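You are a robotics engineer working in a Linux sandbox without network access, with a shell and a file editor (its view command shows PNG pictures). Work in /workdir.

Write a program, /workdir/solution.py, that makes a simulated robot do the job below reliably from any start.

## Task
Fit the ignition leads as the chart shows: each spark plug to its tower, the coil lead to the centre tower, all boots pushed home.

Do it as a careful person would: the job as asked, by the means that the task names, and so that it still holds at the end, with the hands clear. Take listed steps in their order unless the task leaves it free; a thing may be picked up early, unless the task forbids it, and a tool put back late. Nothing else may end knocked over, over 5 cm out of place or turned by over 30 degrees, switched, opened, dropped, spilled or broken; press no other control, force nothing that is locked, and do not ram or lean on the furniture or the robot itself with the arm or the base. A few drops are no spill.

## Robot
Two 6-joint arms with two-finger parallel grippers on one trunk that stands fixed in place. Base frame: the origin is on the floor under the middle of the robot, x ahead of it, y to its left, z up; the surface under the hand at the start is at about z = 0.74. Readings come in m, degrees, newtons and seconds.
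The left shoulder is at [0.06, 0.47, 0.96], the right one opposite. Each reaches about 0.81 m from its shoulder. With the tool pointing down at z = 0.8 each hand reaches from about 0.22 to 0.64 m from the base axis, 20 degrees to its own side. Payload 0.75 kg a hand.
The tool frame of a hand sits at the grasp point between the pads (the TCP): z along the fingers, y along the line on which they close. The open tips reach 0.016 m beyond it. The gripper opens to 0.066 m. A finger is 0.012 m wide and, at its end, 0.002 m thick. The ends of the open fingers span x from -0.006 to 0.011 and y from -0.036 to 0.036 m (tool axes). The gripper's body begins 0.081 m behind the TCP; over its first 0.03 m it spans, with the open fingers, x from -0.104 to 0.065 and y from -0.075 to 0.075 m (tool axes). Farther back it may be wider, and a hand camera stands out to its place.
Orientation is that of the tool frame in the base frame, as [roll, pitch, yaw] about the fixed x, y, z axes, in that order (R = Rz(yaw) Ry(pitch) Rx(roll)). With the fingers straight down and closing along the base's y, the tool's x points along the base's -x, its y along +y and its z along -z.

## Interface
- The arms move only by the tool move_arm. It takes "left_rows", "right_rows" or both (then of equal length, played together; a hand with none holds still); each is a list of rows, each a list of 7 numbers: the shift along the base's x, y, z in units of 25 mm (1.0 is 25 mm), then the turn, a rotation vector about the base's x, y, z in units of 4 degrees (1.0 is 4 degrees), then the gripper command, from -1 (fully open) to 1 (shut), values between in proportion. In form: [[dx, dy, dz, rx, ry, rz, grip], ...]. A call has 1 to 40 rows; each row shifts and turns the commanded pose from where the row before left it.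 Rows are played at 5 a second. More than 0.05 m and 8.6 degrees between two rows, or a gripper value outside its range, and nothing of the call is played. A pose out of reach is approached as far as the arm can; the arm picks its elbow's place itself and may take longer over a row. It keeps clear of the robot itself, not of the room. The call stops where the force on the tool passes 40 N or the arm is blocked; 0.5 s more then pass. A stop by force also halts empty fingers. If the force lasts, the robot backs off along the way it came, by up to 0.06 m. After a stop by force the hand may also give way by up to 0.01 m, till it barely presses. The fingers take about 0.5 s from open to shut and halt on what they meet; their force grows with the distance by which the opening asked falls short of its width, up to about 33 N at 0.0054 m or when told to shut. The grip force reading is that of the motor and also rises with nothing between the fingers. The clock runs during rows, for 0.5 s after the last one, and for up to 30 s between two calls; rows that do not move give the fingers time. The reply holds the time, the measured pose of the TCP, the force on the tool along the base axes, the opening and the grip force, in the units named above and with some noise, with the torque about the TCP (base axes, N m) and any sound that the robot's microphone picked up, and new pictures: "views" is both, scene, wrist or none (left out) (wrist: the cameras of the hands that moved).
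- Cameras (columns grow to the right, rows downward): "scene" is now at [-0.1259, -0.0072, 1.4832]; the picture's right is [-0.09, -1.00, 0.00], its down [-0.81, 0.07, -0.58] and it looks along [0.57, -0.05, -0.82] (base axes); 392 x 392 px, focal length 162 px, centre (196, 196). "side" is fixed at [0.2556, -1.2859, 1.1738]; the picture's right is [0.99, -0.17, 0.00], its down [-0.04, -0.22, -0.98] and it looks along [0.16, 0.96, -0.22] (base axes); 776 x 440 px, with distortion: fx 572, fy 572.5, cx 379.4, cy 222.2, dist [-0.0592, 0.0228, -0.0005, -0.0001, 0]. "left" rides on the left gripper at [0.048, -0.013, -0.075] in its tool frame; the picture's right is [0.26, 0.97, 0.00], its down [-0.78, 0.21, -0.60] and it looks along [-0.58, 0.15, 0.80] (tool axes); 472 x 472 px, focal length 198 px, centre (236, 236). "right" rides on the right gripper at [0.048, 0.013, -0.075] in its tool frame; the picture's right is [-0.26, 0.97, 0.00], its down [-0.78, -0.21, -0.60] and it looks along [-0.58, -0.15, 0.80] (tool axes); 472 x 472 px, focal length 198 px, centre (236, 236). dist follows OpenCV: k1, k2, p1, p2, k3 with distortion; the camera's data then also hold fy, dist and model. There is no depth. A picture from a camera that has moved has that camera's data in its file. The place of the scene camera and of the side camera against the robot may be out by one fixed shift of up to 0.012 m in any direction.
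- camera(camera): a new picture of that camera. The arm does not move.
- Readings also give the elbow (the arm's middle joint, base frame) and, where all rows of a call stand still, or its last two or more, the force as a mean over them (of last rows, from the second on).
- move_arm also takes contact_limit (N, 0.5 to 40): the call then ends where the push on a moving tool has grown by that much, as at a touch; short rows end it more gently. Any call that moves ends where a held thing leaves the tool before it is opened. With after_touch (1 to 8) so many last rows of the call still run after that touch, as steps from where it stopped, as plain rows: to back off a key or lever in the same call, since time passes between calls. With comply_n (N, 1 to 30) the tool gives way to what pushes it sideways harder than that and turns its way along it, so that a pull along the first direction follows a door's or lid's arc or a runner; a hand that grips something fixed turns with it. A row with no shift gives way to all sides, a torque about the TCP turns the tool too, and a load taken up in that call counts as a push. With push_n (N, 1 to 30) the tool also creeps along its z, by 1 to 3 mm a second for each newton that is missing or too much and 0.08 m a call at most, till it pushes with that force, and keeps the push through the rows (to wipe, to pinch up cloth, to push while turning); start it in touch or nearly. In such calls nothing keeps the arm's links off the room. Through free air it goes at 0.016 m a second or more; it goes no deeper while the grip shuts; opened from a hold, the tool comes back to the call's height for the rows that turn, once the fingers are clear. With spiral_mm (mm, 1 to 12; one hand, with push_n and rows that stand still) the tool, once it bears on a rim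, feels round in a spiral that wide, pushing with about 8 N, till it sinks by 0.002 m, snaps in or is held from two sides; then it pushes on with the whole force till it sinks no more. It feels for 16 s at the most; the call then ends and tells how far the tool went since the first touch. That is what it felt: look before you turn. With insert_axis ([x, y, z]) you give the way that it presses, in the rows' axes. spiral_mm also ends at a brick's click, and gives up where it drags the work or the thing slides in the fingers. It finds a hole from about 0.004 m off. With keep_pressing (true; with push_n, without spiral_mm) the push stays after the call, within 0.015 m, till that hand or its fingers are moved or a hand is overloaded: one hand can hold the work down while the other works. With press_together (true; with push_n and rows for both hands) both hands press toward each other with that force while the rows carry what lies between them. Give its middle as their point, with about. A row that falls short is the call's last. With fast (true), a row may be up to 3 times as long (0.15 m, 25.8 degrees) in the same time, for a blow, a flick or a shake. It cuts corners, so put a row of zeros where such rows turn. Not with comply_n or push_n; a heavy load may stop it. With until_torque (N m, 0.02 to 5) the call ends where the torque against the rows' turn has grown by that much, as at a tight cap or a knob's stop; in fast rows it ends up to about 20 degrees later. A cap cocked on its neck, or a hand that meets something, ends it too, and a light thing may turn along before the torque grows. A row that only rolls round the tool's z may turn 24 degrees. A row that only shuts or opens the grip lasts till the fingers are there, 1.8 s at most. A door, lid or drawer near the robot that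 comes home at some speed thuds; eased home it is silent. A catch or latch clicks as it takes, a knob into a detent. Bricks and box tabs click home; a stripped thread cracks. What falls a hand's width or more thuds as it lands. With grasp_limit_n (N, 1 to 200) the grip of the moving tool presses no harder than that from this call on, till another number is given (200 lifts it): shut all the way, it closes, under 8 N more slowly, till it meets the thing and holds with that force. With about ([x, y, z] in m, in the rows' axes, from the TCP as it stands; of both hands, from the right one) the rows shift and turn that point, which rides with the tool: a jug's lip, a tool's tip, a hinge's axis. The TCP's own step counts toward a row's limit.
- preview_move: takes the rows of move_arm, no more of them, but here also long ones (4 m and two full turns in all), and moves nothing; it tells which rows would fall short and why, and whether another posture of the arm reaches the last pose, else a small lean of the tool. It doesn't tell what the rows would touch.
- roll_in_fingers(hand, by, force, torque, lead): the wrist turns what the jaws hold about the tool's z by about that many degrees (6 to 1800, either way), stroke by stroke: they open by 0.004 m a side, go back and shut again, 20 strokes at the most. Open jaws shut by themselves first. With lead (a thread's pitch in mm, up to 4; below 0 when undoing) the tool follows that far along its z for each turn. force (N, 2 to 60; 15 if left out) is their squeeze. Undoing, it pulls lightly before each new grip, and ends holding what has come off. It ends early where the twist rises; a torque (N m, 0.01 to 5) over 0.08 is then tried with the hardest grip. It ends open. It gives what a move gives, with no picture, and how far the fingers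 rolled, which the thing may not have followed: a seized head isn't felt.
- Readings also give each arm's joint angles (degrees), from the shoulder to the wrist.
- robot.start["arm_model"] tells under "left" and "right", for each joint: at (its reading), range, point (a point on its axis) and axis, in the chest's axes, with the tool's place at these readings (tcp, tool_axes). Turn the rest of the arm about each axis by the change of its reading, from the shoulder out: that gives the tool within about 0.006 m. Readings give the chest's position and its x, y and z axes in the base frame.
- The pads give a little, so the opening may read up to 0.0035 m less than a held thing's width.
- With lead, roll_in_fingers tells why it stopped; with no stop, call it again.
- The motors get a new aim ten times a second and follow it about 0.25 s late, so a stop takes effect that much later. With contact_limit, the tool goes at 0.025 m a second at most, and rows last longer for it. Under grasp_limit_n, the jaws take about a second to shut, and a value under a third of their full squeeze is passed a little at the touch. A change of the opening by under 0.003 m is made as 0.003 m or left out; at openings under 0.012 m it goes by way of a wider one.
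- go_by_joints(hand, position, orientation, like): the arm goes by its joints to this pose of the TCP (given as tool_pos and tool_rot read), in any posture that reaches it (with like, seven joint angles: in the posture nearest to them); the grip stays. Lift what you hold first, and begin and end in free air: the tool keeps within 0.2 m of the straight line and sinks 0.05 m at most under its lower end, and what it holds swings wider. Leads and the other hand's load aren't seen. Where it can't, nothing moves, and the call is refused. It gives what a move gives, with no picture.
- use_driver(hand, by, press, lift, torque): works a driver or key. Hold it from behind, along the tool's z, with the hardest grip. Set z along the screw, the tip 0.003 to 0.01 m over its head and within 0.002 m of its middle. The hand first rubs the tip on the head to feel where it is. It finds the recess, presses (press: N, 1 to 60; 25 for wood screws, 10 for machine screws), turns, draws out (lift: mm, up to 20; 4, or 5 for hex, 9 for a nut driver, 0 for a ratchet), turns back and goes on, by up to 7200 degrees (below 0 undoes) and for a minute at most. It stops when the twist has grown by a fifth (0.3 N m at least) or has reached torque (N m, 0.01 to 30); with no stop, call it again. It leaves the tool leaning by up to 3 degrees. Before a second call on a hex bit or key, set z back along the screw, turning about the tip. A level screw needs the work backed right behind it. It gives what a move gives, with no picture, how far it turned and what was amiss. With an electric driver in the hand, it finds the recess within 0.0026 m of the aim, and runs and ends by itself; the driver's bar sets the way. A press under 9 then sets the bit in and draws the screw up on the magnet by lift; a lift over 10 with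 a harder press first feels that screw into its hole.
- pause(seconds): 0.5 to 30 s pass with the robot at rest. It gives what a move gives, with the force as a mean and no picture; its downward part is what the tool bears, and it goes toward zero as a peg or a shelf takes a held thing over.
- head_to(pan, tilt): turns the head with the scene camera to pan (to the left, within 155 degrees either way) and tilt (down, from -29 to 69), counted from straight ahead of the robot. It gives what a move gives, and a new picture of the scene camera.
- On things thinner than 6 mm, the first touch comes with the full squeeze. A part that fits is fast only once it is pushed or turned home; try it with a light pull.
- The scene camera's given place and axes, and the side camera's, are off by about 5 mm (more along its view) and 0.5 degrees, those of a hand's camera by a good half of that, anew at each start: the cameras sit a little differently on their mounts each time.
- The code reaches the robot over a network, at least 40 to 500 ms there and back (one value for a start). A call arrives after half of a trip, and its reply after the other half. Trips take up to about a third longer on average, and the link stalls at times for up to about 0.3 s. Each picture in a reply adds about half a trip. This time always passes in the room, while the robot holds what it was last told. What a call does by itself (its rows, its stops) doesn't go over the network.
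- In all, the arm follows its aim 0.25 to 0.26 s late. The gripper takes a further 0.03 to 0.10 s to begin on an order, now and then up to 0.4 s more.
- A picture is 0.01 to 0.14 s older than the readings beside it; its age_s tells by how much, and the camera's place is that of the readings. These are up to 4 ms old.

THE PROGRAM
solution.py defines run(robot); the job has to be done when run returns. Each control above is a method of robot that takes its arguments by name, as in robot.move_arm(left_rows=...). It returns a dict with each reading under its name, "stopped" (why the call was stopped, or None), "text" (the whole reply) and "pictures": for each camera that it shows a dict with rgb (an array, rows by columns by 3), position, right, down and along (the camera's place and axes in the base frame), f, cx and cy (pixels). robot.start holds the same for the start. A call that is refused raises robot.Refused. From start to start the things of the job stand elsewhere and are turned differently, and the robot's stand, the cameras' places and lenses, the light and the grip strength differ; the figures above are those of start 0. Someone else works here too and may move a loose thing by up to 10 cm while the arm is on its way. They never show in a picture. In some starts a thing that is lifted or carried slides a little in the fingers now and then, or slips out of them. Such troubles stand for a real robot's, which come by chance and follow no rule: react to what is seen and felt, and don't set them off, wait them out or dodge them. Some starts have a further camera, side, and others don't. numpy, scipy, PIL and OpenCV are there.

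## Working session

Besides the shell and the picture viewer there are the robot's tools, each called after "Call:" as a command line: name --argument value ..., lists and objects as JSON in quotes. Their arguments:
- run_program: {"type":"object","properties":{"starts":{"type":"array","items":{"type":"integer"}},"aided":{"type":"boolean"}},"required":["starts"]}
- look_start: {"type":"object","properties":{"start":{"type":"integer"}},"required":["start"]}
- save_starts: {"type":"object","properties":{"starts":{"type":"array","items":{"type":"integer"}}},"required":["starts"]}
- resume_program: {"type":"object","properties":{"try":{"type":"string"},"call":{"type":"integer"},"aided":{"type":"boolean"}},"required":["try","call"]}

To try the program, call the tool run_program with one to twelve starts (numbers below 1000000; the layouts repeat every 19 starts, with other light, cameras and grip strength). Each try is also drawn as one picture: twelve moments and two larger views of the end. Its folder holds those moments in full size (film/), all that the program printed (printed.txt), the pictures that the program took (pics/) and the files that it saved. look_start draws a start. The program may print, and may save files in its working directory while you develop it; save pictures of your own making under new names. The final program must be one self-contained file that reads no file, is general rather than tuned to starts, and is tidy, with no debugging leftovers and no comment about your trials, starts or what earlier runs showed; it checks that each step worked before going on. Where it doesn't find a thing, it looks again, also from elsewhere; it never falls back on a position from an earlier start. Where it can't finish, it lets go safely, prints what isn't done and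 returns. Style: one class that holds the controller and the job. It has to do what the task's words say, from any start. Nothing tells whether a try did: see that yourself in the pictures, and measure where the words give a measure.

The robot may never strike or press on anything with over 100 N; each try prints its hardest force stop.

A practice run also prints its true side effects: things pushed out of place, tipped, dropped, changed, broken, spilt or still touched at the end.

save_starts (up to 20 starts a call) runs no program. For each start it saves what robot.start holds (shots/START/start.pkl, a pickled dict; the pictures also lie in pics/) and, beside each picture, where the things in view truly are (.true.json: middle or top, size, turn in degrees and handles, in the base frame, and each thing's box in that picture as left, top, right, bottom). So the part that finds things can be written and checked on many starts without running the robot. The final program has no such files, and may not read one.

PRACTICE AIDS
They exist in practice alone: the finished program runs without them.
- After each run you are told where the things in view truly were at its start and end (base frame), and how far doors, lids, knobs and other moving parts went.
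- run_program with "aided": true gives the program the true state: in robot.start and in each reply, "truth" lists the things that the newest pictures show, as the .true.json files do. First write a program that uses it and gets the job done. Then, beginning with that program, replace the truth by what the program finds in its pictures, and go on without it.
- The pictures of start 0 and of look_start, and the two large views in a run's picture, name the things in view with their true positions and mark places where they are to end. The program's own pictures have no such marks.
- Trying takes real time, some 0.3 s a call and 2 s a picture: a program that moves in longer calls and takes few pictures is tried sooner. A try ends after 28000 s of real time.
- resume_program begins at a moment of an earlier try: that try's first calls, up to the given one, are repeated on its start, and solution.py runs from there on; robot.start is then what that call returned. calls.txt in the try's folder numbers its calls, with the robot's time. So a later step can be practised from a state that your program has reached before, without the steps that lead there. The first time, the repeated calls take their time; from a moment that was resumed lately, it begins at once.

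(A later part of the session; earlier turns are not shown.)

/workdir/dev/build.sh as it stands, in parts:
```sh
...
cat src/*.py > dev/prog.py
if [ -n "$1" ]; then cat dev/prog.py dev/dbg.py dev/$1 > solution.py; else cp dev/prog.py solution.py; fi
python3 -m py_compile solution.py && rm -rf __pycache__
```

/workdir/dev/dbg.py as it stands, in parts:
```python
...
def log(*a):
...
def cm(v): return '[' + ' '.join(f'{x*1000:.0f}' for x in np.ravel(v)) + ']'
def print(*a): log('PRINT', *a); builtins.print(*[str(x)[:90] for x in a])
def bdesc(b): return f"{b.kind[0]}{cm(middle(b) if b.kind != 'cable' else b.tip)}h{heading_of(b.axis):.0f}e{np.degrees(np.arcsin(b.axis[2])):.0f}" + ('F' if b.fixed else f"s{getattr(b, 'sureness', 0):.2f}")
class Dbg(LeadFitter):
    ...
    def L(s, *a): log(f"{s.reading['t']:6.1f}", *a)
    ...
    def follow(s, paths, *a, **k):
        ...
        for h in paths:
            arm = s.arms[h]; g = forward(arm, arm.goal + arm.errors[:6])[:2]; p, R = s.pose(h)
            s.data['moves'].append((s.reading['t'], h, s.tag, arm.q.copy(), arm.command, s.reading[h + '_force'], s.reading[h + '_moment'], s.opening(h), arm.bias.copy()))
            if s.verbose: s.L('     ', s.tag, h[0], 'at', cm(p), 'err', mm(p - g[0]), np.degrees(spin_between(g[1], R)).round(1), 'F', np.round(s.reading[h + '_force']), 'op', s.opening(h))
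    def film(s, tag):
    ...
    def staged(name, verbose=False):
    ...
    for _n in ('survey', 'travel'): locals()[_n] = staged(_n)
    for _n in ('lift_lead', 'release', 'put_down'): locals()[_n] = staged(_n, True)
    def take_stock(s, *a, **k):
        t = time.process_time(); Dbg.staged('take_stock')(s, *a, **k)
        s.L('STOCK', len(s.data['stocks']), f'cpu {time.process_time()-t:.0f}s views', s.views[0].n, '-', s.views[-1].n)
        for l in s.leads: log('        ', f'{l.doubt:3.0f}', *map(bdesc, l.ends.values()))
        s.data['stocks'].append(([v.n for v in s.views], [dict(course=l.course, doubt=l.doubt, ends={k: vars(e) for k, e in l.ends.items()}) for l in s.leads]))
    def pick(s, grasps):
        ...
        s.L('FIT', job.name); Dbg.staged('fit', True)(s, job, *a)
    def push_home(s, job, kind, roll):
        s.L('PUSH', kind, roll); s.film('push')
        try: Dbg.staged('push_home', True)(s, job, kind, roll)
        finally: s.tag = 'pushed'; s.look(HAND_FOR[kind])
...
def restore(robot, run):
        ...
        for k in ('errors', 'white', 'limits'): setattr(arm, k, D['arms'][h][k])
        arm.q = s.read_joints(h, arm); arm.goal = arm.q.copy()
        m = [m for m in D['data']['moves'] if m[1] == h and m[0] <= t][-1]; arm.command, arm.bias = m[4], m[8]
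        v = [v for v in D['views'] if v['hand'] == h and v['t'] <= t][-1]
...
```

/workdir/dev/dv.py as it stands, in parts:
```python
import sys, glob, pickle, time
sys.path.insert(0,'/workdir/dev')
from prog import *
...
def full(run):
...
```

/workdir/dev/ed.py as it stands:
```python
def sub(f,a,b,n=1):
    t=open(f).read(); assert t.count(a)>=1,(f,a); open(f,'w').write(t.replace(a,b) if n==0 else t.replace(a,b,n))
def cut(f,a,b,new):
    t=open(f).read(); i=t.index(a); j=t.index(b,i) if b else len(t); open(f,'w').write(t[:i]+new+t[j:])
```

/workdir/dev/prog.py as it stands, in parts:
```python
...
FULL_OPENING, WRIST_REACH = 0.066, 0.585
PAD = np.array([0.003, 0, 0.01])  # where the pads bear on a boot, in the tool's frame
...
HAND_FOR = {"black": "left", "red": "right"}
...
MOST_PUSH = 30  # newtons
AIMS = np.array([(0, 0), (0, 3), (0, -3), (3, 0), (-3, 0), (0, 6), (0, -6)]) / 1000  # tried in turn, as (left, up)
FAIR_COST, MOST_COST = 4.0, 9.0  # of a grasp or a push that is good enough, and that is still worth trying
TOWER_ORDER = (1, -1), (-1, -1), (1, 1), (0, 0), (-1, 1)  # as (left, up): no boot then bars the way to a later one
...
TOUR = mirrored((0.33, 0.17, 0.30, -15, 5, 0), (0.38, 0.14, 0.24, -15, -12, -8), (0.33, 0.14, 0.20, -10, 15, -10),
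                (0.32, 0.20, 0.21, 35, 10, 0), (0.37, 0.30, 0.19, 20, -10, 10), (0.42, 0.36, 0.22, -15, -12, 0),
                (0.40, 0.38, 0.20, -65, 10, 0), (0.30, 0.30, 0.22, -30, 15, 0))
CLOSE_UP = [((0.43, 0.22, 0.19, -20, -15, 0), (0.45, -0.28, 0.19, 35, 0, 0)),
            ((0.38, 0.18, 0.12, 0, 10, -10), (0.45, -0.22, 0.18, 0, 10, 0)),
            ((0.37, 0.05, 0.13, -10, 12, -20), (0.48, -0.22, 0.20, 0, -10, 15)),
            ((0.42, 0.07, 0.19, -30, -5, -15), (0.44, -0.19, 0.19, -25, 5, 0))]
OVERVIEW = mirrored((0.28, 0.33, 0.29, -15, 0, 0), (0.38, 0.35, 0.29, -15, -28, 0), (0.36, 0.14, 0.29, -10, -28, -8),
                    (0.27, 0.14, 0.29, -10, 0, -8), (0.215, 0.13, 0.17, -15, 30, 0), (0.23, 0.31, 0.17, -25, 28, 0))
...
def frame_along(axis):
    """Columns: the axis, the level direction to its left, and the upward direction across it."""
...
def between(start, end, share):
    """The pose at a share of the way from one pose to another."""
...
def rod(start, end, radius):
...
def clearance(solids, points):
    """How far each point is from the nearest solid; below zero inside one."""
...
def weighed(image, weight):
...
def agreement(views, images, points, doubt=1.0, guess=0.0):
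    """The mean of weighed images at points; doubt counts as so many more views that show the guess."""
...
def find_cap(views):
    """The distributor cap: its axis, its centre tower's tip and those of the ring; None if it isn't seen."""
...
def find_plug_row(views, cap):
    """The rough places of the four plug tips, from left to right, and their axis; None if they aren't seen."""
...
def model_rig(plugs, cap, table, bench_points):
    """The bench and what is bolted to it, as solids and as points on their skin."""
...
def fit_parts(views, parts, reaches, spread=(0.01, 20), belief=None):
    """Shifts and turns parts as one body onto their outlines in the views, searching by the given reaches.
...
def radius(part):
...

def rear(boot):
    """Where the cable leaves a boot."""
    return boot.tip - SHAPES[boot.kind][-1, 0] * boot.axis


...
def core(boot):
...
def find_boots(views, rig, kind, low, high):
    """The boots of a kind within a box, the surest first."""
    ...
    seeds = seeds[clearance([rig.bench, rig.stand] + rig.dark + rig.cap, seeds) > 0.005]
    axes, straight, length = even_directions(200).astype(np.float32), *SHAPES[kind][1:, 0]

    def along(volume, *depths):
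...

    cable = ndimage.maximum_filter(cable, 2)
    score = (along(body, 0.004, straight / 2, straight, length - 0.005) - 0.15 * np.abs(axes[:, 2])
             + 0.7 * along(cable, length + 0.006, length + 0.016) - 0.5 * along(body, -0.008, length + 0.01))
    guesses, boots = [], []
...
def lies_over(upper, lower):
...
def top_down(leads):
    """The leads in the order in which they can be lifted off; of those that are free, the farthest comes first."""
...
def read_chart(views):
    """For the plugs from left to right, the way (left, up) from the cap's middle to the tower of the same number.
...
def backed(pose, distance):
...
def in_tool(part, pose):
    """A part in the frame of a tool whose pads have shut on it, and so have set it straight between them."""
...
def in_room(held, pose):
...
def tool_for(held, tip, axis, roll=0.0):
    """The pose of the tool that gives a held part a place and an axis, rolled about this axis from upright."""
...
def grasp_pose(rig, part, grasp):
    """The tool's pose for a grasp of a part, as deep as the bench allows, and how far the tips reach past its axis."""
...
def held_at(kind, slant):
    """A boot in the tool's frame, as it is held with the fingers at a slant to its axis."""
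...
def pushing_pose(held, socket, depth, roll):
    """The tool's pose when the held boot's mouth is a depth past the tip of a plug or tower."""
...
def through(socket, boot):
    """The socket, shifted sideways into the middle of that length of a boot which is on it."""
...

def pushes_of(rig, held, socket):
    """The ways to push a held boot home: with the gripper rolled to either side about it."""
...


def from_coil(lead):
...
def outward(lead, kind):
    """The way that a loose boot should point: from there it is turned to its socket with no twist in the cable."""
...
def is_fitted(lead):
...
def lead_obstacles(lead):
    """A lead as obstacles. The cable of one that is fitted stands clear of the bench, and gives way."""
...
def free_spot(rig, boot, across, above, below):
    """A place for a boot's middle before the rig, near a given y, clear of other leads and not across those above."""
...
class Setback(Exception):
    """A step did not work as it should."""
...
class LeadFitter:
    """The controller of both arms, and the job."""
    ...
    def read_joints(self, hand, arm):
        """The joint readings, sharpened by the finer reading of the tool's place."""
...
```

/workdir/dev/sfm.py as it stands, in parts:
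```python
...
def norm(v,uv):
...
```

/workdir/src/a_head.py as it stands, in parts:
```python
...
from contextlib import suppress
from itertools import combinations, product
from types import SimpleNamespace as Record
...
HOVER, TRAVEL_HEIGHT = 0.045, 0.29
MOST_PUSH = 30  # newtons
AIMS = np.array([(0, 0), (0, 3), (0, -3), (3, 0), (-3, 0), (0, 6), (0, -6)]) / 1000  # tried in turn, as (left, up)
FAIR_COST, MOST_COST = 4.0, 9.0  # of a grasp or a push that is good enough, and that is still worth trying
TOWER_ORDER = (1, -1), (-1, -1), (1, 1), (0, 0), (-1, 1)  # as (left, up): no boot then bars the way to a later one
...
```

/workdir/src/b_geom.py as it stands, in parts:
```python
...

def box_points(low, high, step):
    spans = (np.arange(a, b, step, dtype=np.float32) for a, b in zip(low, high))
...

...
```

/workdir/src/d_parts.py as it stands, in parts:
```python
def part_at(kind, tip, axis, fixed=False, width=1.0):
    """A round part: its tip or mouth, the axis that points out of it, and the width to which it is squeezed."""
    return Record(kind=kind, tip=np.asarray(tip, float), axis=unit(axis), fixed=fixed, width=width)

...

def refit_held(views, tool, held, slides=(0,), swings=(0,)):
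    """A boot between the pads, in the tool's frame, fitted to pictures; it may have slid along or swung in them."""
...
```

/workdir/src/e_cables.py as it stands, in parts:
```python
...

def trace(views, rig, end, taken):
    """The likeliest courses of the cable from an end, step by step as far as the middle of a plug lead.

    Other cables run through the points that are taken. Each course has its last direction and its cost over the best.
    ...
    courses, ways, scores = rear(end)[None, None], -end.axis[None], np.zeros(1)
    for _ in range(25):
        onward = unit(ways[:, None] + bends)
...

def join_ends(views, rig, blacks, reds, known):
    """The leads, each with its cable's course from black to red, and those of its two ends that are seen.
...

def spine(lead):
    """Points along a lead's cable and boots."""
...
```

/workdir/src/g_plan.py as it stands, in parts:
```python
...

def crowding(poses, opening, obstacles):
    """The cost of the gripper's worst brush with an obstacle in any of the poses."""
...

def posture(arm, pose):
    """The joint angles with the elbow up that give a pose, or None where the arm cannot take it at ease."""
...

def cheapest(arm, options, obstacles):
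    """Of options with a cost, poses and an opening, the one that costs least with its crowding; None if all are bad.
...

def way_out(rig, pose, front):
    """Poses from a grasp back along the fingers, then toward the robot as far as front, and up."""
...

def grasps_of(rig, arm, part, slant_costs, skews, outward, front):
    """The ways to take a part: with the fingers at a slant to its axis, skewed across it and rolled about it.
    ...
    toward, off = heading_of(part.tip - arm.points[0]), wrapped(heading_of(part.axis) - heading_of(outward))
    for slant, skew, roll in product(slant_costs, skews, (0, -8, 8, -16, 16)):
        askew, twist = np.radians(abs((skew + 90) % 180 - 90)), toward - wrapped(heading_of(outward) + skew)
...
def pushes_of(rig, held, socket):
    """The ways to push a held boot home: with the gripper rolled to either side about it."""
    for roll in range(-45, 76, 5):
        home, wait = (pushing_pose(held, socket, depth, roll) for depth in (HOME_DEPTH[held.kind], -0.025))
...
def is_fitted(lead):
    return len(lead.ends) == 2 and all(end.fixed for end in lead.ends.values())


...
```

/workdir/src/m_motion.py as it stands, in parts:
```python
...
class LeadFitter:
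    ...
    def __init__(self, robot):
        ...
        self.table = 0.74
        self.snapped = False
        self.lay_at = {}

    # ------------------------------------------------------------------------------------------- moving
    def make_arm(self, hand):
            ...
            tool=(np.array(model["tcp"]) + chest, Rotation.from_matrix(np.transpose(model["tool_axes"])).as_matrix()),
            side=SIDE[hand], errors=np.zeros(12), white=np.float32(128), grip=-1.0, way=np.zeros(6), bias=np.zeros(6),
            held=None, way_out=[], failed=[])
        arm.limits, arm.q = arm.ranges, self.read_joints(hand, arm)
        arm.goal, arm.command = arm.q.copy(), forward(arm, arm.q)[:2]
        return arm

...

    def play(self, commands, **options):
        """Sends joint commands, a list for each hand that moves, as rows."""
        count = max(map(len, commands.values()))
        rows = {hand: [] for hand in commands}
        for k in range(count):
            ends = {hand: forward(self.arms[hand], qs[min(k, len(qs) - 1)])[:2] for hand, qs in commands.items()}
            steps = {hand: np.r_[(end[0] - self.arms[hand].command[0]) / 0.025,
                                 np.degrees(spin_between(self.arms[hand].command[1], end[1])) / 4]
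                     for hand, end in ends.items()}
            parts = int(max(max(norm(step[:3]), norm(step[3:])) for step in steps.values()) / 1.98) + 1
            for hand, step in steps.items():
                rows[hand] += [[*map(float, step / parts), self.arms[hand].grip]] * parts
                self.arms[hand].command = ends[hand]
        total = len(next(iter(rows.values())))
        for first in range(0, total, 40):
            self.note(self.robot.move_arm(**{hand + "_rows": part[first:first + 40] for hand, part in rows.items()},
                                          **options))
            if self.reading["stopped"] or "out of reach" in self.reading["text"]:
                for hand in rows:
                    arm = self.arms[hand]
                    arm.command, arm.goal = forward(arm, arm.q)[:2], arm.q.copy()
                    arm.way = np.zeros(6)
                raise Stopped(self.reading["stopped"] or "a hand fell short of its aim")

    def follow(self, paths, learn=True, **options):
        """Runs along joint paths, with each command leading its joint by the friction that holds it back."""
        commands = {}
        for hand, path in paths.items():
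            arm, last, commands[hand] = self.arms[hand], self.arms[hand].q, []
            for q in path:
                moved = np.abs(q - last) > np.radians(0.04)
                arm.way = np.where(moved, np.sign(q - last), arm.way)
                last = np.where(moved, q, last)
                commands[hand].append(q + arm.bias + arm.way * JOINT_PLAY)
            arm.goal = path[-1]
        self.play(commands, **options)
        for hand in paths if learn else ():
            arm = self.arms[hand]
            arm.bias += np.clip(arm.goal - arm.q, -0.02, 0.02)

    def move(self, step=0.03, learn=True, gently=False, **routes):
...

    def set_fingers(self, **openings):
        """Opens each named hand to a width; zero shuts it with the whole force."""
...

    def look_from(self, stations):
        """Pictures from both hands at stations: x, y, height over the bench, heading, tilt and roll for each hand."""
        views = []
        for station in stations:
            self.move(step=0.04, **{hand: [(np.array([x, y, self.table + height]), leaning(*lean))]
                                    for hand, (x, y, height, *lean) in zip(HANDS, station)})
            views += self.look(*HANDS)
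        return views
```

```bash
cd /workdir && cp -r src src_ctx5 && python3 - <<'EOF'
import sys; sys.path.insert(0,'dev')
from ed import *
f='src/m_motion.py'
sub(f,'''        self.snapped = False
        self.lay_at = {}
''','''        self.rig, self.jobs, self.leads = None, [], []
        self.anchor = None  # where the cable leaves the seated end of the lead in hand
        self.snapped = False
        self.setbacks = 0
''')
sub(f,'''way=np.zeros(6), bias=np.zeros(6),
            held=None, way_out=[], failed=[])''','''way=np.zeros(6),
            held=None, way_out=[], way_back=[], failed=[])''')
sub(f,'''        arm.goal, arm.command = arm.q.copy(), forward(arm, arm.q)[:2]
''','''        arm.command = forward(arm, arm.q)[:2]
''')
cut(f,'    def play(self','    def set_fingers','''    def play(self, commands, **options):
        """Sends joint commands, a list for each hand that moves, as rows."""
        rows = {hand: [] for hand in commands}
        for k in range(max(map(len, commands.values()))):
            ends = {hand: forward(self.arms[hand], qs[min(k, len(qs) - 1)])[:2] for hand, qs in commands.items()}
            steps = {hand: row_between(self.arms[hand].command, end) for hand, end in ends.items()}
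            parts = int(max(norm(step.reshape(2, 3), axis=1).max() for step in steps.values()) / 1.98) + 1
            for hand, step in steps.items():
                rows[hand] += [[*(step / parts).tolist(), self.arms[hand].grip]] * parts
                self.arms[hand].command = ends[hand]
        for first in range(0, max(map(len, rows.values())), 40):
            reply = self.robot.move_arm(**{hand + "_rows": rows[hand][first:first + 40] for hand in rows}, **options)
            self.note(reply)
            if reply["stopped"] or "out of reach" in reply["text"]:
                for arm in map(self.arms.get, rows):
                    arm.command, arm.way = forward(arm, arm.q)[:2], np.zeros(6)
                raise Stopped(reply["stopped"] or "a hand fell short of its aim")

    def follow(self, paths, learn=True, **options):
        """Runs along joint paths, with each command leading its joint by the friction that holds it back.

        Where it learns, the next move makes up for what the hands have missed.
        """
        commands = {}
        for hand, path in paths.items():
            arm, last, commands[hand] = self.arms[hand], self.arms[hand].q, []
            for q in path:
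                moved = np.abs(q - last) > np.radians(0.04)
                arm.way = np.where(moved, np.sign(q - last), arm.way)
                last = np.where(moved, q, last)
                commands[hand].append(q + arm.way * JOINT_PLAY)
        self.play(commands, **options)
        for arm in map(self.arms.get, paths if learn else ()):
            arm.command = forward(arm, arm.q + arm.way * JOINT_PLAY)[:2]

    def move(self, step=0.03, learn=True, gently=False, **routes):
        """Takes each named hand through its list of true poses; gently, only as far as a touch."""
        paths = {hand: self.joint_path(hand, poses, step) for hand, poses in routes.items()}
        self.follow(paths, learn, **({"contact_limit": 16} if gently else {}))

    def settle(self, hand, pose, gently=False):
        """Moves a hand to a pose nearby, and makes up for what it misses."""
        for _ in range(3):
            self.move(step=0.01, gently=gently, **{hand: [pose]})
            if norm(self.pose(hand)[0] - pose[0]) < 0.0015:
                return

    def lean(self, hand, pose, force=np.zeros(3)):
        """Commands a pose, and on top of it the give of the joints under a push with a force."""
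        arm = self.arms[hand]
        give = forward(arm, arm.q)[2][:3].T @ force / JOINT_STIFFNESS
        self.play({hand: [self.joint_path(hand, [pose], 0.03)[-1] + arm.way * JOINT_PLAY + give]})

    def route(self, hand, poses):
        """The way of a hand out from where it is, across over everything, and through a list of true poses."""
        arm = self.arms[hand]
        leaving = arm.way_out or [self.pose(hand)]
        start, end = (within_reach(arm, raised(pose, self.table + TRAVEL_HEIGHT)) for pose in (leaving[-1], poses[0]))
        postures = [q for pose in (start, end) for q in [posture(arm, pose)] if q is not None] or [arm.q]
        halfway = (start[0] + end[0]) / 2, forward(arm, np.mean(postures, 0))[1]
        return [*(within_reach(arm, pose) for pose in (*leaving, start, halfway, end)), *poses]

    def can_travel(self, hand, poses):
        """Tells whether a hand can take the route to a list of true poses, clear of the robot itself."""
        arm = self.arms[hand]
        try:
            path = self.joint_path(hand, self.route(hand, poses), 0.04)
        except Setback:
            return False
        stops = [arm.command] + [forward(arm, q)[:2] for q in path[::-(len(path) // 40 + 1)][::-1]]
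        rows = [[*row_between(start, end).tolist(), arm.grip] for start, end in zip(stops, stops[1:])]
        return "would fall short" not in self.robot.preview_move(**{hand + "_rows": rows})["text"]

    def travel(self, **ends):
        """Takes each named hand along the route to its list of true poses."""
        routes = {hand: self.route(hand, poses) for hand, poses in ends.items()}
        for hand in routes:
            self.arms[hand].way_out = []
        self.move(step=0.04, **routes)

    def withdraw(self, *hands):
        """Takes the named hands up and to their own sides, clear of the work."""
        self.travel(**{hand: [self.station(0.28, 0.33 * SIDE[hand], TRAVEL_HEIGHT, -15 * SIDE[hand], 0)]
                       for hand in hands})

    def station(self, x, y, height, *lean):
        """The pose of a hand at a height over the bench, with a heading, a tilt and a roll."""
        return np.array([x, y, self.table + height]), leaning(*lean)

''')
cut(f,'    def look_from(self',None,'''    def look_from(self, stations):
        """Pictures from both hands at stations, which are shifted sideways after each setback."""
        views, shift = [], (0, 0.02, -0.02)[self.setbacks % 3]
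        for pair in stations:
            self.move(step=0.04, **{hand: [self.station(x, y + shift, *rest)]
                                    for hand, (x, y, *rest) in zip(HANDS, pair)})
            views += self.look(*HANDS)
        return views
''')

f='src/b_geom.py'
sub(f,'''def box_points(''','''def row_between(start, end):
    """The shift and turn from one pose to another, in the units of the robot's rows."""
    return np.r_[(end[0] - start[0]) / 0.025, np.degrees(spin_between(start[1], end[1])) / 4]


def box_points(''')

f='src/a_head.py'
sub(f,'from itertools import combinations, product','from heapq import heappop, heappush\nfrom itertools import combinations, islice, product')
sub(f,'MOST_PUSH = 30  # newtons\n','LEASH = 0.43  # how far a held boot may be from the seated one of its lead\nMOST_PUSH = 30  # newtons\nMOST_ROUNDS, MOST_TRIES = 40, 12  # of looking and acting: in all, and for one lead\n')

f='src/g_plan.py'
cut(f,'def cheapest(','def way_out(','''def by_cost(arm, options, obstacles):
    """Of options with a cost, poses and an opening, those that the arm can take, the cheapest first.

    An option costs more where the gripper is crowded, and for each time that the arm has failed with one like it.
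    """
    options, obstacles = list(options), np.vstack(obstacles)
    queue = sorted((option.cost, 0, k) for k, option in enumerate(options))
    while queue and queue[0][0] < MOST_COST:
        cost, known, k = heappop(queue)
        option, poses = options[k], options[k].poses
        if known < len(poses):
            failures = sum(norm(poses[0][0] - place) < 0.012 and norm(poses[0][1] - R) < 0.2 for place, R in arm.failed)
            cost = max(cost, option.cost + failures + crowding(poses[known], option.opening, obstacles))
            heappush(queue, (cost, known + 1, k))
        elif all(posture(arm, pose) is not None for pose in poses[::2] + poses[-1:]):
            option.cost = cost
            yield option


''')
cut(f,'def crowding(','def posture(','''def crowding(pose, opening, obstacles):
    """The cost of the gripper's worst brush with an obstacle."""
    local = (obstacles[:, :3] - pose[0]) @ pose[1]
    near = (np.abs(local - [-0.025, 0, -0.1]) < [0.11, 0.095, 0.135]).all(1)
    gaps = gripper_gap(local[near], opening) - obstacles[near, 3]
    return (obstacles[near, 4] * np.clip(1 - gaps / 0.006, 0, 3) ** 2).max(initial=0)


''')
sub(f,'def grasps_of(rig, arm, part, slant_costs, skews, outward, front):','def grasps_of(rig, arm, part, slant_costs, skews, outward, front, rolls=(0, -8, 8, -16, 16)):')
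sub(f,'product(slant_costs, skews, (0, -8, 8, -16, 16))','product(slant_costs, skews, rolls)')
sub(f,'for roll in range(-45, 76, 5):','for roll in PUSH_ROLLS:')
sub(f,'''    return len(lead.ends) == 2 and all(end.fixed for end in lead.ends.values())
''','''    return all(end.fixed for end in lead.ends.values())


def is_done(job):
    return all(kind in job.boots and job.boots[kind].home for kind in job.sockets)


def seated_on(socket, kind, depth, home):
    """A boot that is on a plug or tower by a depth."""
    boot = part_at(kind, socket.tip - depth * socket.axis, -socket.axis, fixed=True)
    boot.home = home
    return boot
''')
sub('src/a_head.py','MOST_PUSH = 30  # newtons\n','MOST_PUSH = 30  # newtons\nPUSH_ROLLS = range(-45, 76, 5)\n')

f='src/d_parts.py'
sub(f,'''    return Record(kind=kind, tip=np.asarray(tip, float), axis=unit(axis), fixed=fixed, width=width)''','''    return Record(kind=kind, tip=np.asarray(tip, float), axis=unit(axis), fixed=fixed, width=width, guessed=False)''')
sub(f,'def refit_held(','''def is_bare(views, socket, kind):
    """Tells whether the pictures show no boot on a plug or tower."""
    images = [weighed(likeness(kind, view.colour), view.free) for view in views]
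    return agreement(views, images, socket.tip - (HOME_DEPTH[kind] - 0.015) * socket.axis, doubt=0.1) < 0.25


def refit_held(''')

f='src/e_cables.py'
sub(f,'''def trace(views, rig, end, taken):
    """The likeliest courses of the cable from an end, step by step as far as the middle of a plug lead.
''','''def trace(views, rig, end, taken, steps=25):
    """The likeliest courses of the cable from an end, step by step; fifty steps make a plug lead.
''')
sub(f,'for _ in range(25):','for _ in range(steps):')
cut(f,'def join_ends(','def spine(','''def steps_from(end):
    return round(50 * COIL_LEAD_LENGTH / LEAD_LENGTH) if end.kind == "coil" else 50


def lead_from(views, rig, end, taken):
    """The lead of which only one end is seen; the other is guessed from where its cable runs."""
    course = trace(views, rig, end, taken, steps_from(end))[-1].courses[0]
    kind, axis = "black" if end.kind == "red" else "red", unit(course[-1] - course[-2])
    far = part_at(kind, course[-1] + SHAPES[kind][-1, 0] * axis, axis)
    far.guessed = True
    if kind == "red":
        return Record(ends={"black": end, "red": far}, course=course, doubt=MOST_DOUBT)
    return Record(ends={"black": far, "red": end}, course=course[::-1], doubt=MOST_DOUBT)


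def join_ends(views, rig, blacks, reds, known):
    """The leads, each with its two ends and its cable's course from black to red.

    The numbers of the ends that are known to be of one lead are given in pairs.
    """
    leads = []
    for _ in range(2):
        from_black, from_red = (
            [trace(views, rig, end, [lead.course for lead in leads if lead.ends[kind] is not end]) for end in ends]
            for kind, ends in (("black", blacks), ("red", reds)))
        costs, courses = np.full((len(blacks), len(reds) + len(blacks)), MOST_DOUBT), {}
        for k, j in product(range(len(blacks)), range(len(reds))):
            steps = steps_from(blacks[k])
            courses[k, j], costs[k, j] = meet(from_black[k][steps // 2 - 1], from_red[j][(steps - 1) // 2])
            costs[k, j] = -1000 if (k, j) in known else costs[k, j]
        partners = linear_sum_assignment(costs)[1]
        leads = [Record(ends={"black": blacks[k], "red": reds[j]}, course=courses[k, j], doubt=costs[k, j])
                 for k, j in enumerate(partners) if j < len(reds)]
    lone = [blacks[k] for k, j in enumerate(partners) if j >= len(reds)]
    lone += [red for j, red in enumerate(reds) if j not in partners]
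    return leads + [lead_from(views, rig, end, [lead.course for lead in leads]) for end in lone]


''')
sub('src/a_head.py','FAIR_COST, MOST_COST','MOST_DOUBT = 40.0  # the cost of a cable\'s course at which its ends are no longer taken to be of one lead\nFAIR_COST, MOST_COST')
EOF
grep -n "preview" runs/015_start5/log.txt | head; head -c 1200 runs/015_start5/log.txt
```

```text
 164.0 {'stopped': None, 'text': "left hand would fall short: row 3 (row 3: the arm would meet the robot's body; short by 0.056 m and 0.0 degrees; another posture of the arm reaches the last pose)", 'left hand would fall short': "row 3 (row 3: the arm would meet the robot's body; short by 0.056 m and 0.0 degrees; another posture of the arm reaches the last pose)", 'truth': [{'name': 'plug lead', 'centre': [0.318, 0.085, 0.745], 'corners': [[0.31, -0.159, 0.75], [0.31, -0.159, 0.75], [0.326, 0.329, 0.748], [0.326, 0.329, 0.748]], 'top_z': 0.75}, {'name': 'plug boot', 'centre': [0.326, 0.355, 0.749], 'size': [0.019, 0.019, 0.056], 'yaw': -2.0, 'tilt': 90, 'foot_top_z': [0.736, 0.761]}, {'name': 'tower boot', 'centre': [0.309, -0.177, 0.75], 'size': [0.022, 0.022, 0.04], 'yaw': 178.0, 'tilt': 90, 'foot_top_z': [0.736, 0.764]}, {'name': 'plug lead', 'centre': [0.351, -0.015, 0.745], 'corners': [[0.349, -0.259, 0.75], [0.349, -0.259, 0.75], [0.358, 0.229, 0.748], [0.358, 0.229, 0.748]], 'top_z': 0.75}, {'name': 'plug boot', 'centre': [0.358, 0.255, 0.749], 'size': [0.019, 0.019, 0.056], 'yaw': -1.0, 'tilt': 90, 'foot_top_z': [0.736, 0.761]}, {'name': 'tower boot', 'centre': [0.35, -0.27
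```

```bash
cd /workdir && python3 - <<'EOF'
import sys; sys.path.insert(0,'dev')
from ed import *
f='src/d_parts.py'
cut(f,'def is_bare(','def refit_held(','''def is_there(views, boot):
    """Tells whether the pictures still show a boot's colour at its place."""
    images = [weighed(likeness(boot.kind, view.colour), view.free) for view in views]
    return agreement(views, images, boot.tip - 0.015 * boot.axis, doubt=0.1) > 0.25


''')
EOF
cat > src/n_job.py <<'EOF'

    def survey(self):
        """Calibrates the arms, finds the plugs and towers, and reads from the chart which belong together."""
        views = self.look_from(TOUR)
        self.calibrate(views)
        self.balance_colours(views)
        views += self.look_from(CLOSE_UP)
        bench_points = self.calibrate(views)
        cap, ways = find_cap(views), read_chart(views)
        row = cap and find_plug_row(views, cap)
        if not row or ways is None:
            raise Setback("the cap, the plugs or the chart are not seen")
        plugs = fit_parts(views, [part_at("plug", tip, row.axis) for tip in row.tips], (0.004, 0.003, 0.002, 0.001),
                          belief=lambda plug, *_: [(plug.axis[2] - row.axis[2]) / 0.0005])
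        self.rig = model_rig(plugs, cap, self.table, bench_points)
        ring = (cap.ring - cap.centre) @ frame_along(-cap.axis)[:, 1:]
        jobs = {(0, 0): ("the coil lead", {"red": part_at("tower", cap.centre, cap.axis)})}
        for number, (plug, way) in enumerate(zip(plugs, ways), 1):
            tower = part_at("tower", cap.ring[(ring @ way).argmax()], cap.axis)
            jobs[tuple(way)] = f"the lead of plug {number}", {"black": plug, "red": tower}
        self.jobs = [Record(name=name, sockets=sockets, boots={}, tries=0) for name, sockets in map(jobs.get, TOWER_ORDER)]

    def fixed_ends(self, job):
        """The ends of a job's lead that are on their plug, tower or coil."""
        return job.boots if "black" in job.sockets else {"black": self.rig.coil, **job.boots}

    def take_stock(self):
        """Looks whether the seated boots are still on, finds the loose ones, and traces the cables between them all."""
        self.withdraw(*HANDS)
        self.set_fingers(left=FULL_OPENING, right=FULL_OPENING)
        views, ends = self.look_from(OVERVIEW), {}
        for job in self.jobs:
            job.boots = {kind: boot for kind, boot in job.boots.items() if is_there(views, boot)}
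        low, high = self.rig.head + [-0.3, -0.62, -0.12], self.rig.head + [0.16, 0.5, 0.22]
        for kind in HAND_FOR:
            seated = [job.boots[kind] for job in self.jobs if kind in job.boots]
            loose = [boot for boot in find_boots(views, self.rig, kind, low, high)
                     if clearance(map(boot_solid, seated), core(boot)).min() > 0.003]
            ends[kind] = (seated + loose)[:sum(kind in job.sockets for job in self.jobs)]
        known = [self.fixed_ends(job) for job in self.jobs]
        self.leads = join_ends(views, self.rig, ends["black"] + [self.rig.coil], ends["red"], known)

    # ----------------------------------------------------------------------------------------- planning

    def obstacles(self, lead, socket=None):
        """Everything that a hand should keep clear of while it works on a lead, or at a plug or tower."""
        points = self.rig.skin
        if socket:
            own = rod(socket.tip + 0.01 * socket.axis, socket.tip - 0.035 * socket.axis, 0.01)
            points = points[clearance([own], points) > 0]
        return [obstacle(points, 0, 10), obstacle(self.rig.stand_skin, 0.018, 10),
                *(lead_obstacles(other) for other in self.leads if other is not lead)]

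    def front(self, margin=0.07):
        """How near the robot a hand or a lead must be to rise past the leads that are fitted."""
        arcs = [lead.course[:, 0].min() for lead in self.leads if is_fitted(lead)]
        return max(min(arcs) - margin, 0.245) if arcs else 1.0

    def plan_push(self, lead, held, socket):
        """The best way to push a held boot onto a plug or tower; None if there is none."""
        arm = self.arms[HAND_FOR[held.kind]]
        return next(by_cost(arm, pushes_of(held, socket), self.obstacles(lead, socket)), None)

    def choose_grasp(self, hand, grasps, obstacles):
        cheapest = islice(by_cost(self.arms[hand], grasps, obstacles), 20)
        return next((grasp for grasp in cheapest if self.can_travel(hand, grasp.poses[::-1])), None)

    def plan_fitting_grasp(self, lead, kind, socket):
        """The best grasp of a lead's boot from which it can be pushed onto a socket; None if there is none."""
        hand, boot = HAND_FOR[kind], lead.ends[kind]
        if boot.guessed:
            return None
        pushes = {slant: self.plan_push(lead, held_at(kind, slant), socket) for slant in range(50, 76, 5)}
        slant_costs = {slant: push.cost + abs(slant - 57) / 50 for slant, push in pushes.items() if push}
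        if boot.fixed:
            grasps = grasps_of(self.rig, self.arms[hand], boot, slant_costs, (0,), boot.axis, 1.0, PUSH_ROLLS)
        else:
            grasps = grasps_of(self.rig, self.arms[hand], boot, slant_costs, (0, -12, 12), outward(lead, kind),
                               1.0 if from_coil(lead) else self.front())
        return self.choose_grasp(hand, grasps, self.obstacles(lead, socket if boot.fixed else None))

    def plan_dragging_grasp(self, lead, kind):
        """The best grasp of a lead's boot, or of the cable near it, for moving it; None if there is none."""
        hand, boot, course = HAND_FOR[kind], lead.ends[kind], lead.course[::1 if kind == "black" else -1]
        parts = [(2.5 + k / 8, part_at("cable", course[k], course[k - 1] - course[k + 1]))
                 for k in range(3, len(course) - 12, 3) if not boot.guessed or clearance([self.rig.bench], course[k]) < 0.02]
        grasps = (grasp for cost, part in parts + [(0, boot)] * (not boot.guessed) for grasp in grasps_of(
            self.rig, self.arms[hand], part, {slant: cost + abs(slant - 75) / 60 for slant in (35, 55, 75, 95, 120)},
            (0, -20, 20, -40, 40, 180, 145, -145), outward(lead, kind), self.front()))
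        return self.choose_grasp(hand, grasps, self.obstacles(lead))

    # ------------------------------------------------------------------------- taking and laying down

    def pick(self, grasps):
        """Takes hold with each named hand, after a last look whether the boot is still where it was seen."""
        for hand, grasp in grasps.items():
            self.arms[hand].failed.append(grasp.poses[0])
        self.travel(**{hand: grasp.poses[:1:-1] for hand, grasp in grasps.items()})
        parts = {hand: grasp.part for hand, grasp in grasps.items()}
        for hand, grasp in grasps.items():
            self.arms[hand].way_out, self.arms[hand].way_back = grasp.poses[2:], []
        for view in self.look(*grasps):
            part = parts[view.hand]
            if part.kind != "cable" and not part.fixed:
                parts[view.hand] = fit_parts([view], [part], (0.005, 0.003, 0.002), spread=(0.002, 4))[0]
                if parts[view.hand].found < 0.4 and parts[view.hand].seen > 20:
                    raise Setback(f"a {part.kind} boot is no longer where it was seen")
        self.set_fingers(**{hand: grasp.opening for hand, grasp in grasps.items()})
        for hand, grasp in grasps.items():
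            self.reach_round(hand, grasp_pose(self.rig, parts[hand], grasp)[0])
        self.set_fingers(**dict.fromkeys(grasps, 0))
        for hand, part in parts.items():
            self.arms[hand].held = in_tool(part, self.pose(hand))
        self.check_holds(*grasps)

    def reach_round(self, hand, pose):
        """Takes the open fingers the last of the way to a grasp."""
        for distance in (0.038, 0.03):
            self.move(step=0.01, **{hand: [backed(pose, distance)]})
        self.settle(hand, backed(pose, 0.022))
        with suppress(Stopped):
            for distance in (0.012, 0.004):
                self.move(step=0.01, gently=True, **{hand: [backed(pose, distance)]})
            self.settle(hand, pose, gently=True)
        if norm(self.pose(hand)[0] - pose[0]) > 0.005:
            raise Setback(f"something bars the way of the {hand} hand")

    def holds(self, hand):
        held = self.arms[hand].held
        return held is not None and radius(held) * 0.9 - 0.001 < self.opening(hand) < 2 * radius(held) + 0.003

    def check_holds(self, *hands):
        for hand in hands:
            if not self.holds(hand):
                raise Setback(f"the {hand} hand has no good hold")

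    def carry(self, step=0.03, learn=True, **routes):
        """Moves hands that hold something, and checks that they still do."""
        self.move(step=step, learn=learn, **routes)
        self.check_holds(*routes)

    def carry_on(self, step=0.03, **poses):
        """Carries to poses, and keeps in mind the way back."""
        for hand in poses:
            self.arms[hand].way_back.append(self.pose(hand))
        self.carry(step, **{hand: [self.leashed(hand, pose)] for hand, pose in poses.items()})

    def held_part(self, hand):
        return in_room(self.arms[hand].held, self.pose(hand))

    def leashed(self, hand, pose):
        """The pose, drawn sideways toward the seated end of the lead in hand as far as its cable needs."""
        if self.anchor is None:
            return pose
        gap = rear(in_room(self.arms[hand].held, pose)) - self.anchor
        room = np.sqrt(max(LEASH ** 2 - gap[0] ** 2 - gap[2] ** 2, 0))
        return pose[0] + (np.clip(gap[1], -room, room) - gap[1]) * Y, pose[1]

    def release(self, *hands, front=1.0):
        """Lets go, and backs off along the fingers; the way on leads toward the robot as far as front."""
        self.set_fingers(**{hand: max(2 * radius(self.arms[hand].held), self.opening(hand)) + 0.007 for hand in hands})
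        for hand in hands:
            self.arms[hand].held, self.arms[hand].way_out = None, way_out(self.rig, self.pose(hand), front)[2:]
        self.move(step=0.015, **{hand: [within_reach(self.arms[hand], self.arms[hand].way_out[0])] for hand in hands})

    def set_down(self, *hands):
        """Lowers the held parts till they lie on the bench or on what is there, and lets go."""
        for hand in hands:
            (place, R), part = self.pose(hand), self.held_part(hand)
            gap = min(part.tip[2], rear(part)[2]) - radius(part) - self.table - 0.002
            with suppress(Setback):
                self.move(step=0.015, learn=False, gently=True, **{hand: [raised((place - gap * Z, R), self.table + 0.018)]})
        self.release(*hands, front=self.front())

    def free_empty_hands(self):
        """Opens and withdraws the hands that have lost their hold."""
        for hand, arm in self.arms.items():
            if arm.held and not self.holds(hand):
                self.release(hand, front=self.front() if self.pose(hand)[0][2] < self.table + 0.1 else 1.0)
                self.withdraw(hand)

    def put_down(self):
        """Takes what the hands still hold back along the way it came, and lays it on the bench."""
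        self.free_empty_hands()
        ways = {hand: arm.way_back for hand, arm in self.arms.items() if arm.held}
        for stage in reversed(range(1, max(map(len, ways.values()), default=0))):
            self.carry(step=0.02, **{hand: [self.leashed(hand, way.pop())] for hand, way in ways.items() if len(way) > stage})
        if ways:
            self.set_down(*ways)

    def drag(self, lead, kind, grasp, spot):
        """Moves one end of a lead over the bench, till its boot lies at a spot."""
        hand, way, behind = HAND_FOR[kind], outward(lead, kind), norm(grasp.part.tip - lead.ends[kind].tip)
        self.pick({hand: grasp})
        height = self.table + 0.045 + behind / 3
        start = raised(backed(self.pose(hand), 0.02), height)
        end = tool_for(self.arms[hand].held, spot + (SHAPES[kind][1, 0] / 2 - behind) * way, way)
        across = np.array([end[0][0], start[0][1], start[0][2]]), between(start, end, 0.5)[1]
        self.carry(step=0.02, **{hand: [start, across, raised(end, height)]})
        self.set_down(hand)

    # ------------------------------------------------------------------------------------------ lifting

    def span(self):
        """The way from the rear of the held red boot to that of the black one."""
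        return rear(self.held_part("left")) - rear(self.held_part("right"))

    def tug(self):
        """Draws the held boots apart till the cable holds them back, as it must if they are of one lead."""
        starts, across, first = {hand: self.pose(hand) for hand in HANDS}, unit(self.span()), norm(self.span())
        for span in np.arange(LEAD_LENGTH - 0.015, LEAD_LENGTH + 0.03, 0.005):
            self.carry(step=0.02, learn=False, **{hand: [(place + SIDE[hand] * (span - first) / 2 * across, R)]
                                                  for hand, (place, R) in starts.items()})
            if span - norm(self.span()) > 0.009 and span > first + 0.008:
                return
        raise Setback("the two boots are not of one lead")

    def lift_plug_lead(self, hands):
        """Lifts a lead by its loose boots, and raises it, stretched across, past the plugs and the fitted leads."""
        low, half = self.table + 0.05, LEAD_LENGTH / 2 - 0.015
        self.carry_on(0.02, **{hand: raised(backed(self.pose(hand), 0.025), low) for hand in hands})
        if len(hands) == 2:
            self.tug()
        centre = np.mean([rear(self.held_part(hand)) - SIDE[hand] * half * Y for hand in hands], 0)
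        lane = np.clip(min(self.front(0.035), centre[0]), *self.rig.head[0] + [self.rig.edge + 0.03, -0.11])
        for y, z in (centre[1], low), (centre[1], low + 0.08), (self.rig.centre, self.table + 0.24):
            self.carry_on(**{hand: tool_for(arm.held, np.array([lane, y + arm.side * (half + length(arm.held)), z]), arm.side * Y)
                             for hand, arm in self.arms.items() if hand in hands})

    def lift_coil_lead(self, end):
        """Lifts the coil lead's boot, and swings it round toward a pose over the cap."""
        start = raised(self.pose("right"), self.table + 0.06)
        self.carry_on(right=start)
        place = np.array([self.rig.post[0] - 0.13, (start[0][1] + end[0][1]) / 2, end[0][2]])
        self.carry_on(right=tool_for(self.arms["right"].held, place, Y))

    # ------------------------------------------------------------------------------------------ pushing

    def depth(self, hand, socket):
        """How far the held boot's mouth is past the tip of a plug or tower."""
        return (socket.tip - self.held_part(hand).tip) @ socket.axis

    def sight(self, hand, widely=False):
        """Finds anew how a hand holds its boot; the red one is squat, so the left hand's camera must see it as well."""
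        arm = self.arms[hand]
        arm.held.width = self.opening(hand) + 0.001
        search = (np.arange(-2, 3) * 0.006, (-15, 0, 15)) if widely else ()
        seen = refit_held(self.look(*sorted({hand, "left"})), self.pose(hand), arm.held, *search)
        arm.held = seen if seen.found > 0.25 else arm.held

    def watch_cap(self):
        """Takes the empty left hand to where its camera sees from the side what the right one holds over the cap."""
        self.arms["left"].grip = -1.0
        station = self.station(*self.rig.post[:2] + [-0.105, 0.165], 0.215, -60, 33)
        self.travel(left=[within_reach(self.arms["left"], station)])

    def push_for(self, lead, hand, socket):
        push = self.plan_push(lead, self.arms[hand].held, socket)
        if not push:
            raise Setback(f"the {hand} hand holds its boot so that it cannot be pushed home")
        return push

    def press(self, hand, socket, aim, roll):
        """Presses the held boot along a socket, harder where it sticks, till it has snapped on and goes no farther.

        Once it is part of the way on, the boot itself shows where the socket is. Tells whether it has come so far.
        """
        arm, force, self.snapped, threaded = self.arms[hand], 0.0, False, False
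        home, depth = HOME_DEPTH[arm.held.kind], self.depth(hand, socket)
        with suppress(Stopped):
            while not self.snapped and depth < home + 0.005 and force <= (MOST_PUSH if threaded else 6):
                self.lean(hand, pushing_pose(arm.held, aim, depth + 0.003, roll), -force * socket.axis)
                if self.depth(hand, socket) < depth + 0.0012 and not self.snapped:
                    force += 3
                    if depth > home / 4:
                        self.sight(hand)
                        aim = through(socket, self.held_part(hand))
                        threaded = norm(aim.tip - socket.tip) < 0.005
                depth = self.depth(hand, socket)
            for force in (18, 21, 24) if self.snapped else ():
                self.lean(hand, pushing_pose(arm.held, aim, self.depth(hand, socket) + 0.003, roll), -force * socket.axis)
        arm.way = np.zeros(6)
        self.lean(hand, self.pose(hand))
        return threaded or self.snapped

    def grip_from_behind(self, hand, socket, roll):
        """Lets go of a boot that is part of the way on, and takes it by its tapered end, where it cannot slide."""
        arm, depth = self.arms[hand], self.depth(hand, socket)
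        behind = part_at(arm.held.kind, PAD + length(arm.held) * arm.held.axis, arm.held.axis)
        self.set_fingers(**{hand: 2 * radius(behind) + 0.005})
        for short in (0.008, 0.004, 0):
            self.move(step=0.01, **{hand: [pushing_pose(behind, socket, depth - short, roll)]})
        arm.held = behind
        self.set_fingers(**{hand: 0})

    def push_home(self, job, lead, kind):
        """Pushes the held boot onto its socket till it snaps; where it meets the rim, it aims a little aside."""
        hand, socket = HAND_FOR[kind], job.sockets[kind]
        arm, way_back = self.arms[hand], self.arms[hand].way_back
        for aside in AIMS:
            self.sight(hand, widely=True)
            push = self.push_for(lead, hand, socket)
            aim = part_at(socket.kind, socket.tip + frame_along(-socket.axis)[:, 1:] @ aside, socket.axis)
            arm.way_back = way_back + push.poses[:-3:-1]
            for depth in (-0.025, -0.017, -0.011, -0.006):
                self.carry(step=0.012, **{hand: [pushing_pose(arm.held, aim, depth, push.roll)]})
            if self.press(hand, socket, aim, push.roll):
                break
            self.carry(step=0.01, **{hand: push.poses[-2:]})
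        else:
            raise Setback(f"the {kind} boot of {job.name} does not go on")
        if not self.snapped:
            with suppress(Setback):
                self.grip_from_behind(hand, socket, push.roll)
                self.press(hand, socket, socket, push.roll)
        depth = HOME_DEPTH[kind] if self.snapped else min(self.depth(hand, socket), HOME_DEPTH[kind])
        job.boots[kind] = seated_on(socket, kind, depth, self.snapped)
        self.anchor = rear(job.boots[kind])
        self.release(hand)

    def fit(self, job, lead, grasps):
        """Takes a lead by boots that are not home, brings them before their sockets, and pushes them on, black first."""
        hands = {HAND_FOR[kind]: kind for kind in grasps}
        self.pick({hand: grasps[kind] for hand, kind in hands.items()})
        pushes = {hand: self.push_for(lead, hand, job.sockets[kind]) for hand, kind in hands.items()}
        self.anchor = next((rear(boot) for kind, boot in job.boots.items() if kind not in grasps), None)
        if any(kind in job.boots for kind in grasps):
            self.carry(step=0.006, **{hand: push.poses[-2:-1] for hand, push in pushes.items()})
        elif from_coil(lead):
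            self.lift_coil_lead(pushes["right"].poses[-1])
        else:
            self.lift_plug_lead(hands)
        for hand, kind in hands.items():
            try:
                self.carry_on(**{held: push.poses[-1] for held, push in pushes.items() if self.holds(held)})
                self.check_holds(hand)
                if kind == "red":
                    self.watch_cap()
                self.push_home(job, lead, kind)
            except Setback:
                if self.holds(hand) or not self.holds("right"):
                    raise
                self.free_empty_hands()

    # ------------------------------------------------------------------------------------------ the job

    def lay_handy(self, lead, kind, order, most_cost):
        """Moves one end of a lead to where it is easier to take; tells whether there was a grasp for that."""
        grasp = self.plan_dragging_grasp(lead, kind)
        if not grasp or grasp.cost > most_cost:
            return False
        far = lead.course[-1 if kind == "black" else 0]
        reach = 0 if from_coil(lead) else 0.3 if any(end.fixed for end in lead.ends.values()) else LEAD_LENGTH + 0.01
        above = [other for other in order if other is not lead and lies_over(other, lead)]
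        below = [other for other in self.leads if other is not lead and not any(other is upper for upper in above)]
        self.drag(lead, kind, grasp, free_spot(self.rig, lead.ends[kind], far[1] + SIDE[HAND_FOR[kind]] * reach, above, below))
        return True

    def advance(self, job):
        """Does the next thing toward a job: fits a lead, or lays one of its ends handy."""
        loose = top_down([lead for lead in self.leads if not any(end.fixed for end in lead.ends.values())])
        own = [lead for lead in self.leads if any(lead.ends[kind] is end for kind, end in self.fixed_ends(job).items())]
        kinds = [kind for kind, boot in job.boots.items() if not boot.home][:1]
        kinds = kinds or [kind for kind in job.sockets if kind not in job.boots]
        for lead in own or loose:
            grasps = {kind: self.plan_fitting_grasp(lead, kind, job.sockets[kind]) for kind in kinds}
            costs = {kind: grasp.cost if grasp else MOST_COST + 2 for kind, grasp in grasps.items() if kind not in job.boots}
            for kind in sorted(costs, key=costs.get, reverse=True):
                if costs[kind] > FAIR_COST and self.lay_handy(lead, kind, loose, costs[kind] - 2):
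                    return
            if all(grasps.values()):
                return self.fit(job, lead, grasps)
        raise Setback(f"nothing that is seen can be taken for {job.name}")

    def work(self):
        """One round of looking and acting; tells whether there was anything left to try."""
        self.put_down()
        if not self.jobs:
            self.survey()
        self.take_stock()
        job = next((job for job in self.jobs if not is_done(job) and job.tries < MOST_TRIES), None)
        if job:
            job.tries += 1
            self.advance(job)
        return job is not None

    def run(self):
        for _ in range(MOST_ROUNDS):
            try:
                if not self.work():
                    break
            except Setback as setback:
                print(f"Setback: {setback}.")
                self.setbacks += 1
        with suppress(Setback):
            self.put_down()
        with suppress(Setback):
            self.withdraw(*HANDS)
        undone = [job.name for job in self.jobs if not is_done(job)] if self.jobs else ["any lead"]
        print("Not fitted: " + ", ".join(undone) + "." if undone else "All leads are fitted and home.")


def run(robot):
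    LeadFitter(robot).run()
EOF
python3 - <<'EOF'
import sys; sys.path.insert(0,'/workdir/dev')
from ed import *
f='src/e_cables.py'
sub(f,'The numbers of the ends that are known to be of one lead are given in pairs.','The ends that are known to be of one lead are given by their kinds.')
sub(f,'''            costs[k, j] = -1000 if (k, j) in known else costs[k, j]
''','''            if any(ends.get("black") is blacks[k] and ends.get("red") is reds[j] for ends in known):
                costs[k, j] = -1000
''')
sub(f,'course[-1] + SHAPES[kind][-1, 0] * axis','course[-1] + SHAPES[kind][-1, 0] * axis')
f='src/d_parts.py'
sub(f,'''def rear(boot):
    """Where the cable leaves a boot."""
    return boot.tip - SHAPES[boot.kind][-1, 0] * boot.axis''','''def length(part):
    return SHAPES[part.kind][-1, 0]


def rear(boot):
    """Where the cable leaves a boot."""
    return boot.tip - length(boot) * boot.axis''')
sub(f,'axes, straight, length = even','axes, straight, whole = even')
sub(f,'along(body, 0.004, straight / 2, straight, length - 0.005)','along(body, 0.004, straight / 2, straight, whole - 0.005)')
sub(f,'along(cable, length + 0.006, length + 0.016) - 0.5 * along(body, -0.008, length + 0.01)','along(cable, whole + 0.006, whole + 0.016) - 0.5 * along(body, -0.008, whole + 0.01)')
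sub('src/g_plan.py','def pushes_of(rig, held, socket):','def pushes_of(held, socket):')
f='dev/dbg.py'
sub(f,"g = forward(arm, arm.goal + arm.errors[:6])[:2]","g = forward(arm, paths[h][-1] + arm.errors[:6])[:2]")
sub(f,"s.opening(h), arm.bias.copy()))","s.opening(h), arm.way.copy()))")
sub(f,"('lift_lead', 'release', 'put_down')","('lift_plug_lead', 'lift_coil_lead', 'release', 'put_down')")
sub(f,"s.L('STOCK', len(s.data['stocks']), f'cpu {time.process_time()-t:.0f}s views', s.views[0].n, '-', s.views[-1].n)","s.L('STOCK', len(s.data['stocks']), f'cpu {time.process_time()-t:.0f}s views', len(s.shots) - 12, '-', len(s.shots) - 1)")
sub(f,"([v.n for v in s.views],","(list(range(len(s.shots) - 12, len(s.shots))),")
sub(f,"for l in s.leads: log('        ', f'{l.doubt:3.0f}', *map(bdesc, l.ends.values()))","for l in s.leads:\n            if not is_fitted(l): log('        ', f'{l.doubt:3.0f}', *map(bdesc, l.ends.values()))")
sub(f,"('F' if b.fixed else","('F' if b.fixed else 'GUESS' if b.guessed else")
sub(f,"""    def push_home(s, job, kind, roll):
        s.L('PUSH', kind, roll); s.film('push')
        try: Dbg.staged('push_home', True)(s, job, kind, roll)""","""    def can_travel(s, hand, poses):
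        ok = super().can_travel(hand, poses)
        if not ok: s.L('      cannot travel', hand, cm(poses[-1][0]))
        return ok
    def plan_dragging_grasp(s, lead, kind):
        t = time.process_time(); g = super().plan_dragging_grasp(lead, kind); s.L('   plan drag', bdesc(lead.ends[kind]), g and (round(g.cost, 1), bdesc(g.part)), f'{time.process_time()-t:.0f}s'); return g
    def push_home(s, job, lead, kind):
        s.L('PUSH', kind); s.film('push')
        try: Dbg.staged('push_home', True)(s, job, lead, kind)""")
sub(f,"arm.q = s.read_joints(h, arm); arm.goal = arm.q.copy()","arm.q = s.read_joints(h, arm)")
sub(f,"arm.command, arm.bias = m[4], m[8]","arm.command, arm.way = m[4], m[8]")
sub(f,"def print(*a): log('PRINT', *a); builtins.print(*[str(x)[:90] for x in a])","def print(*a): log('PRINT', *a); builtins.print(*[str(x)[:70] for x in a])")
EOF
dev/build.sh x4.py && python3 -m pyflakes dev/prog.py 2>&1 | head
```

```text
python3.13: No module named pyflakes
```

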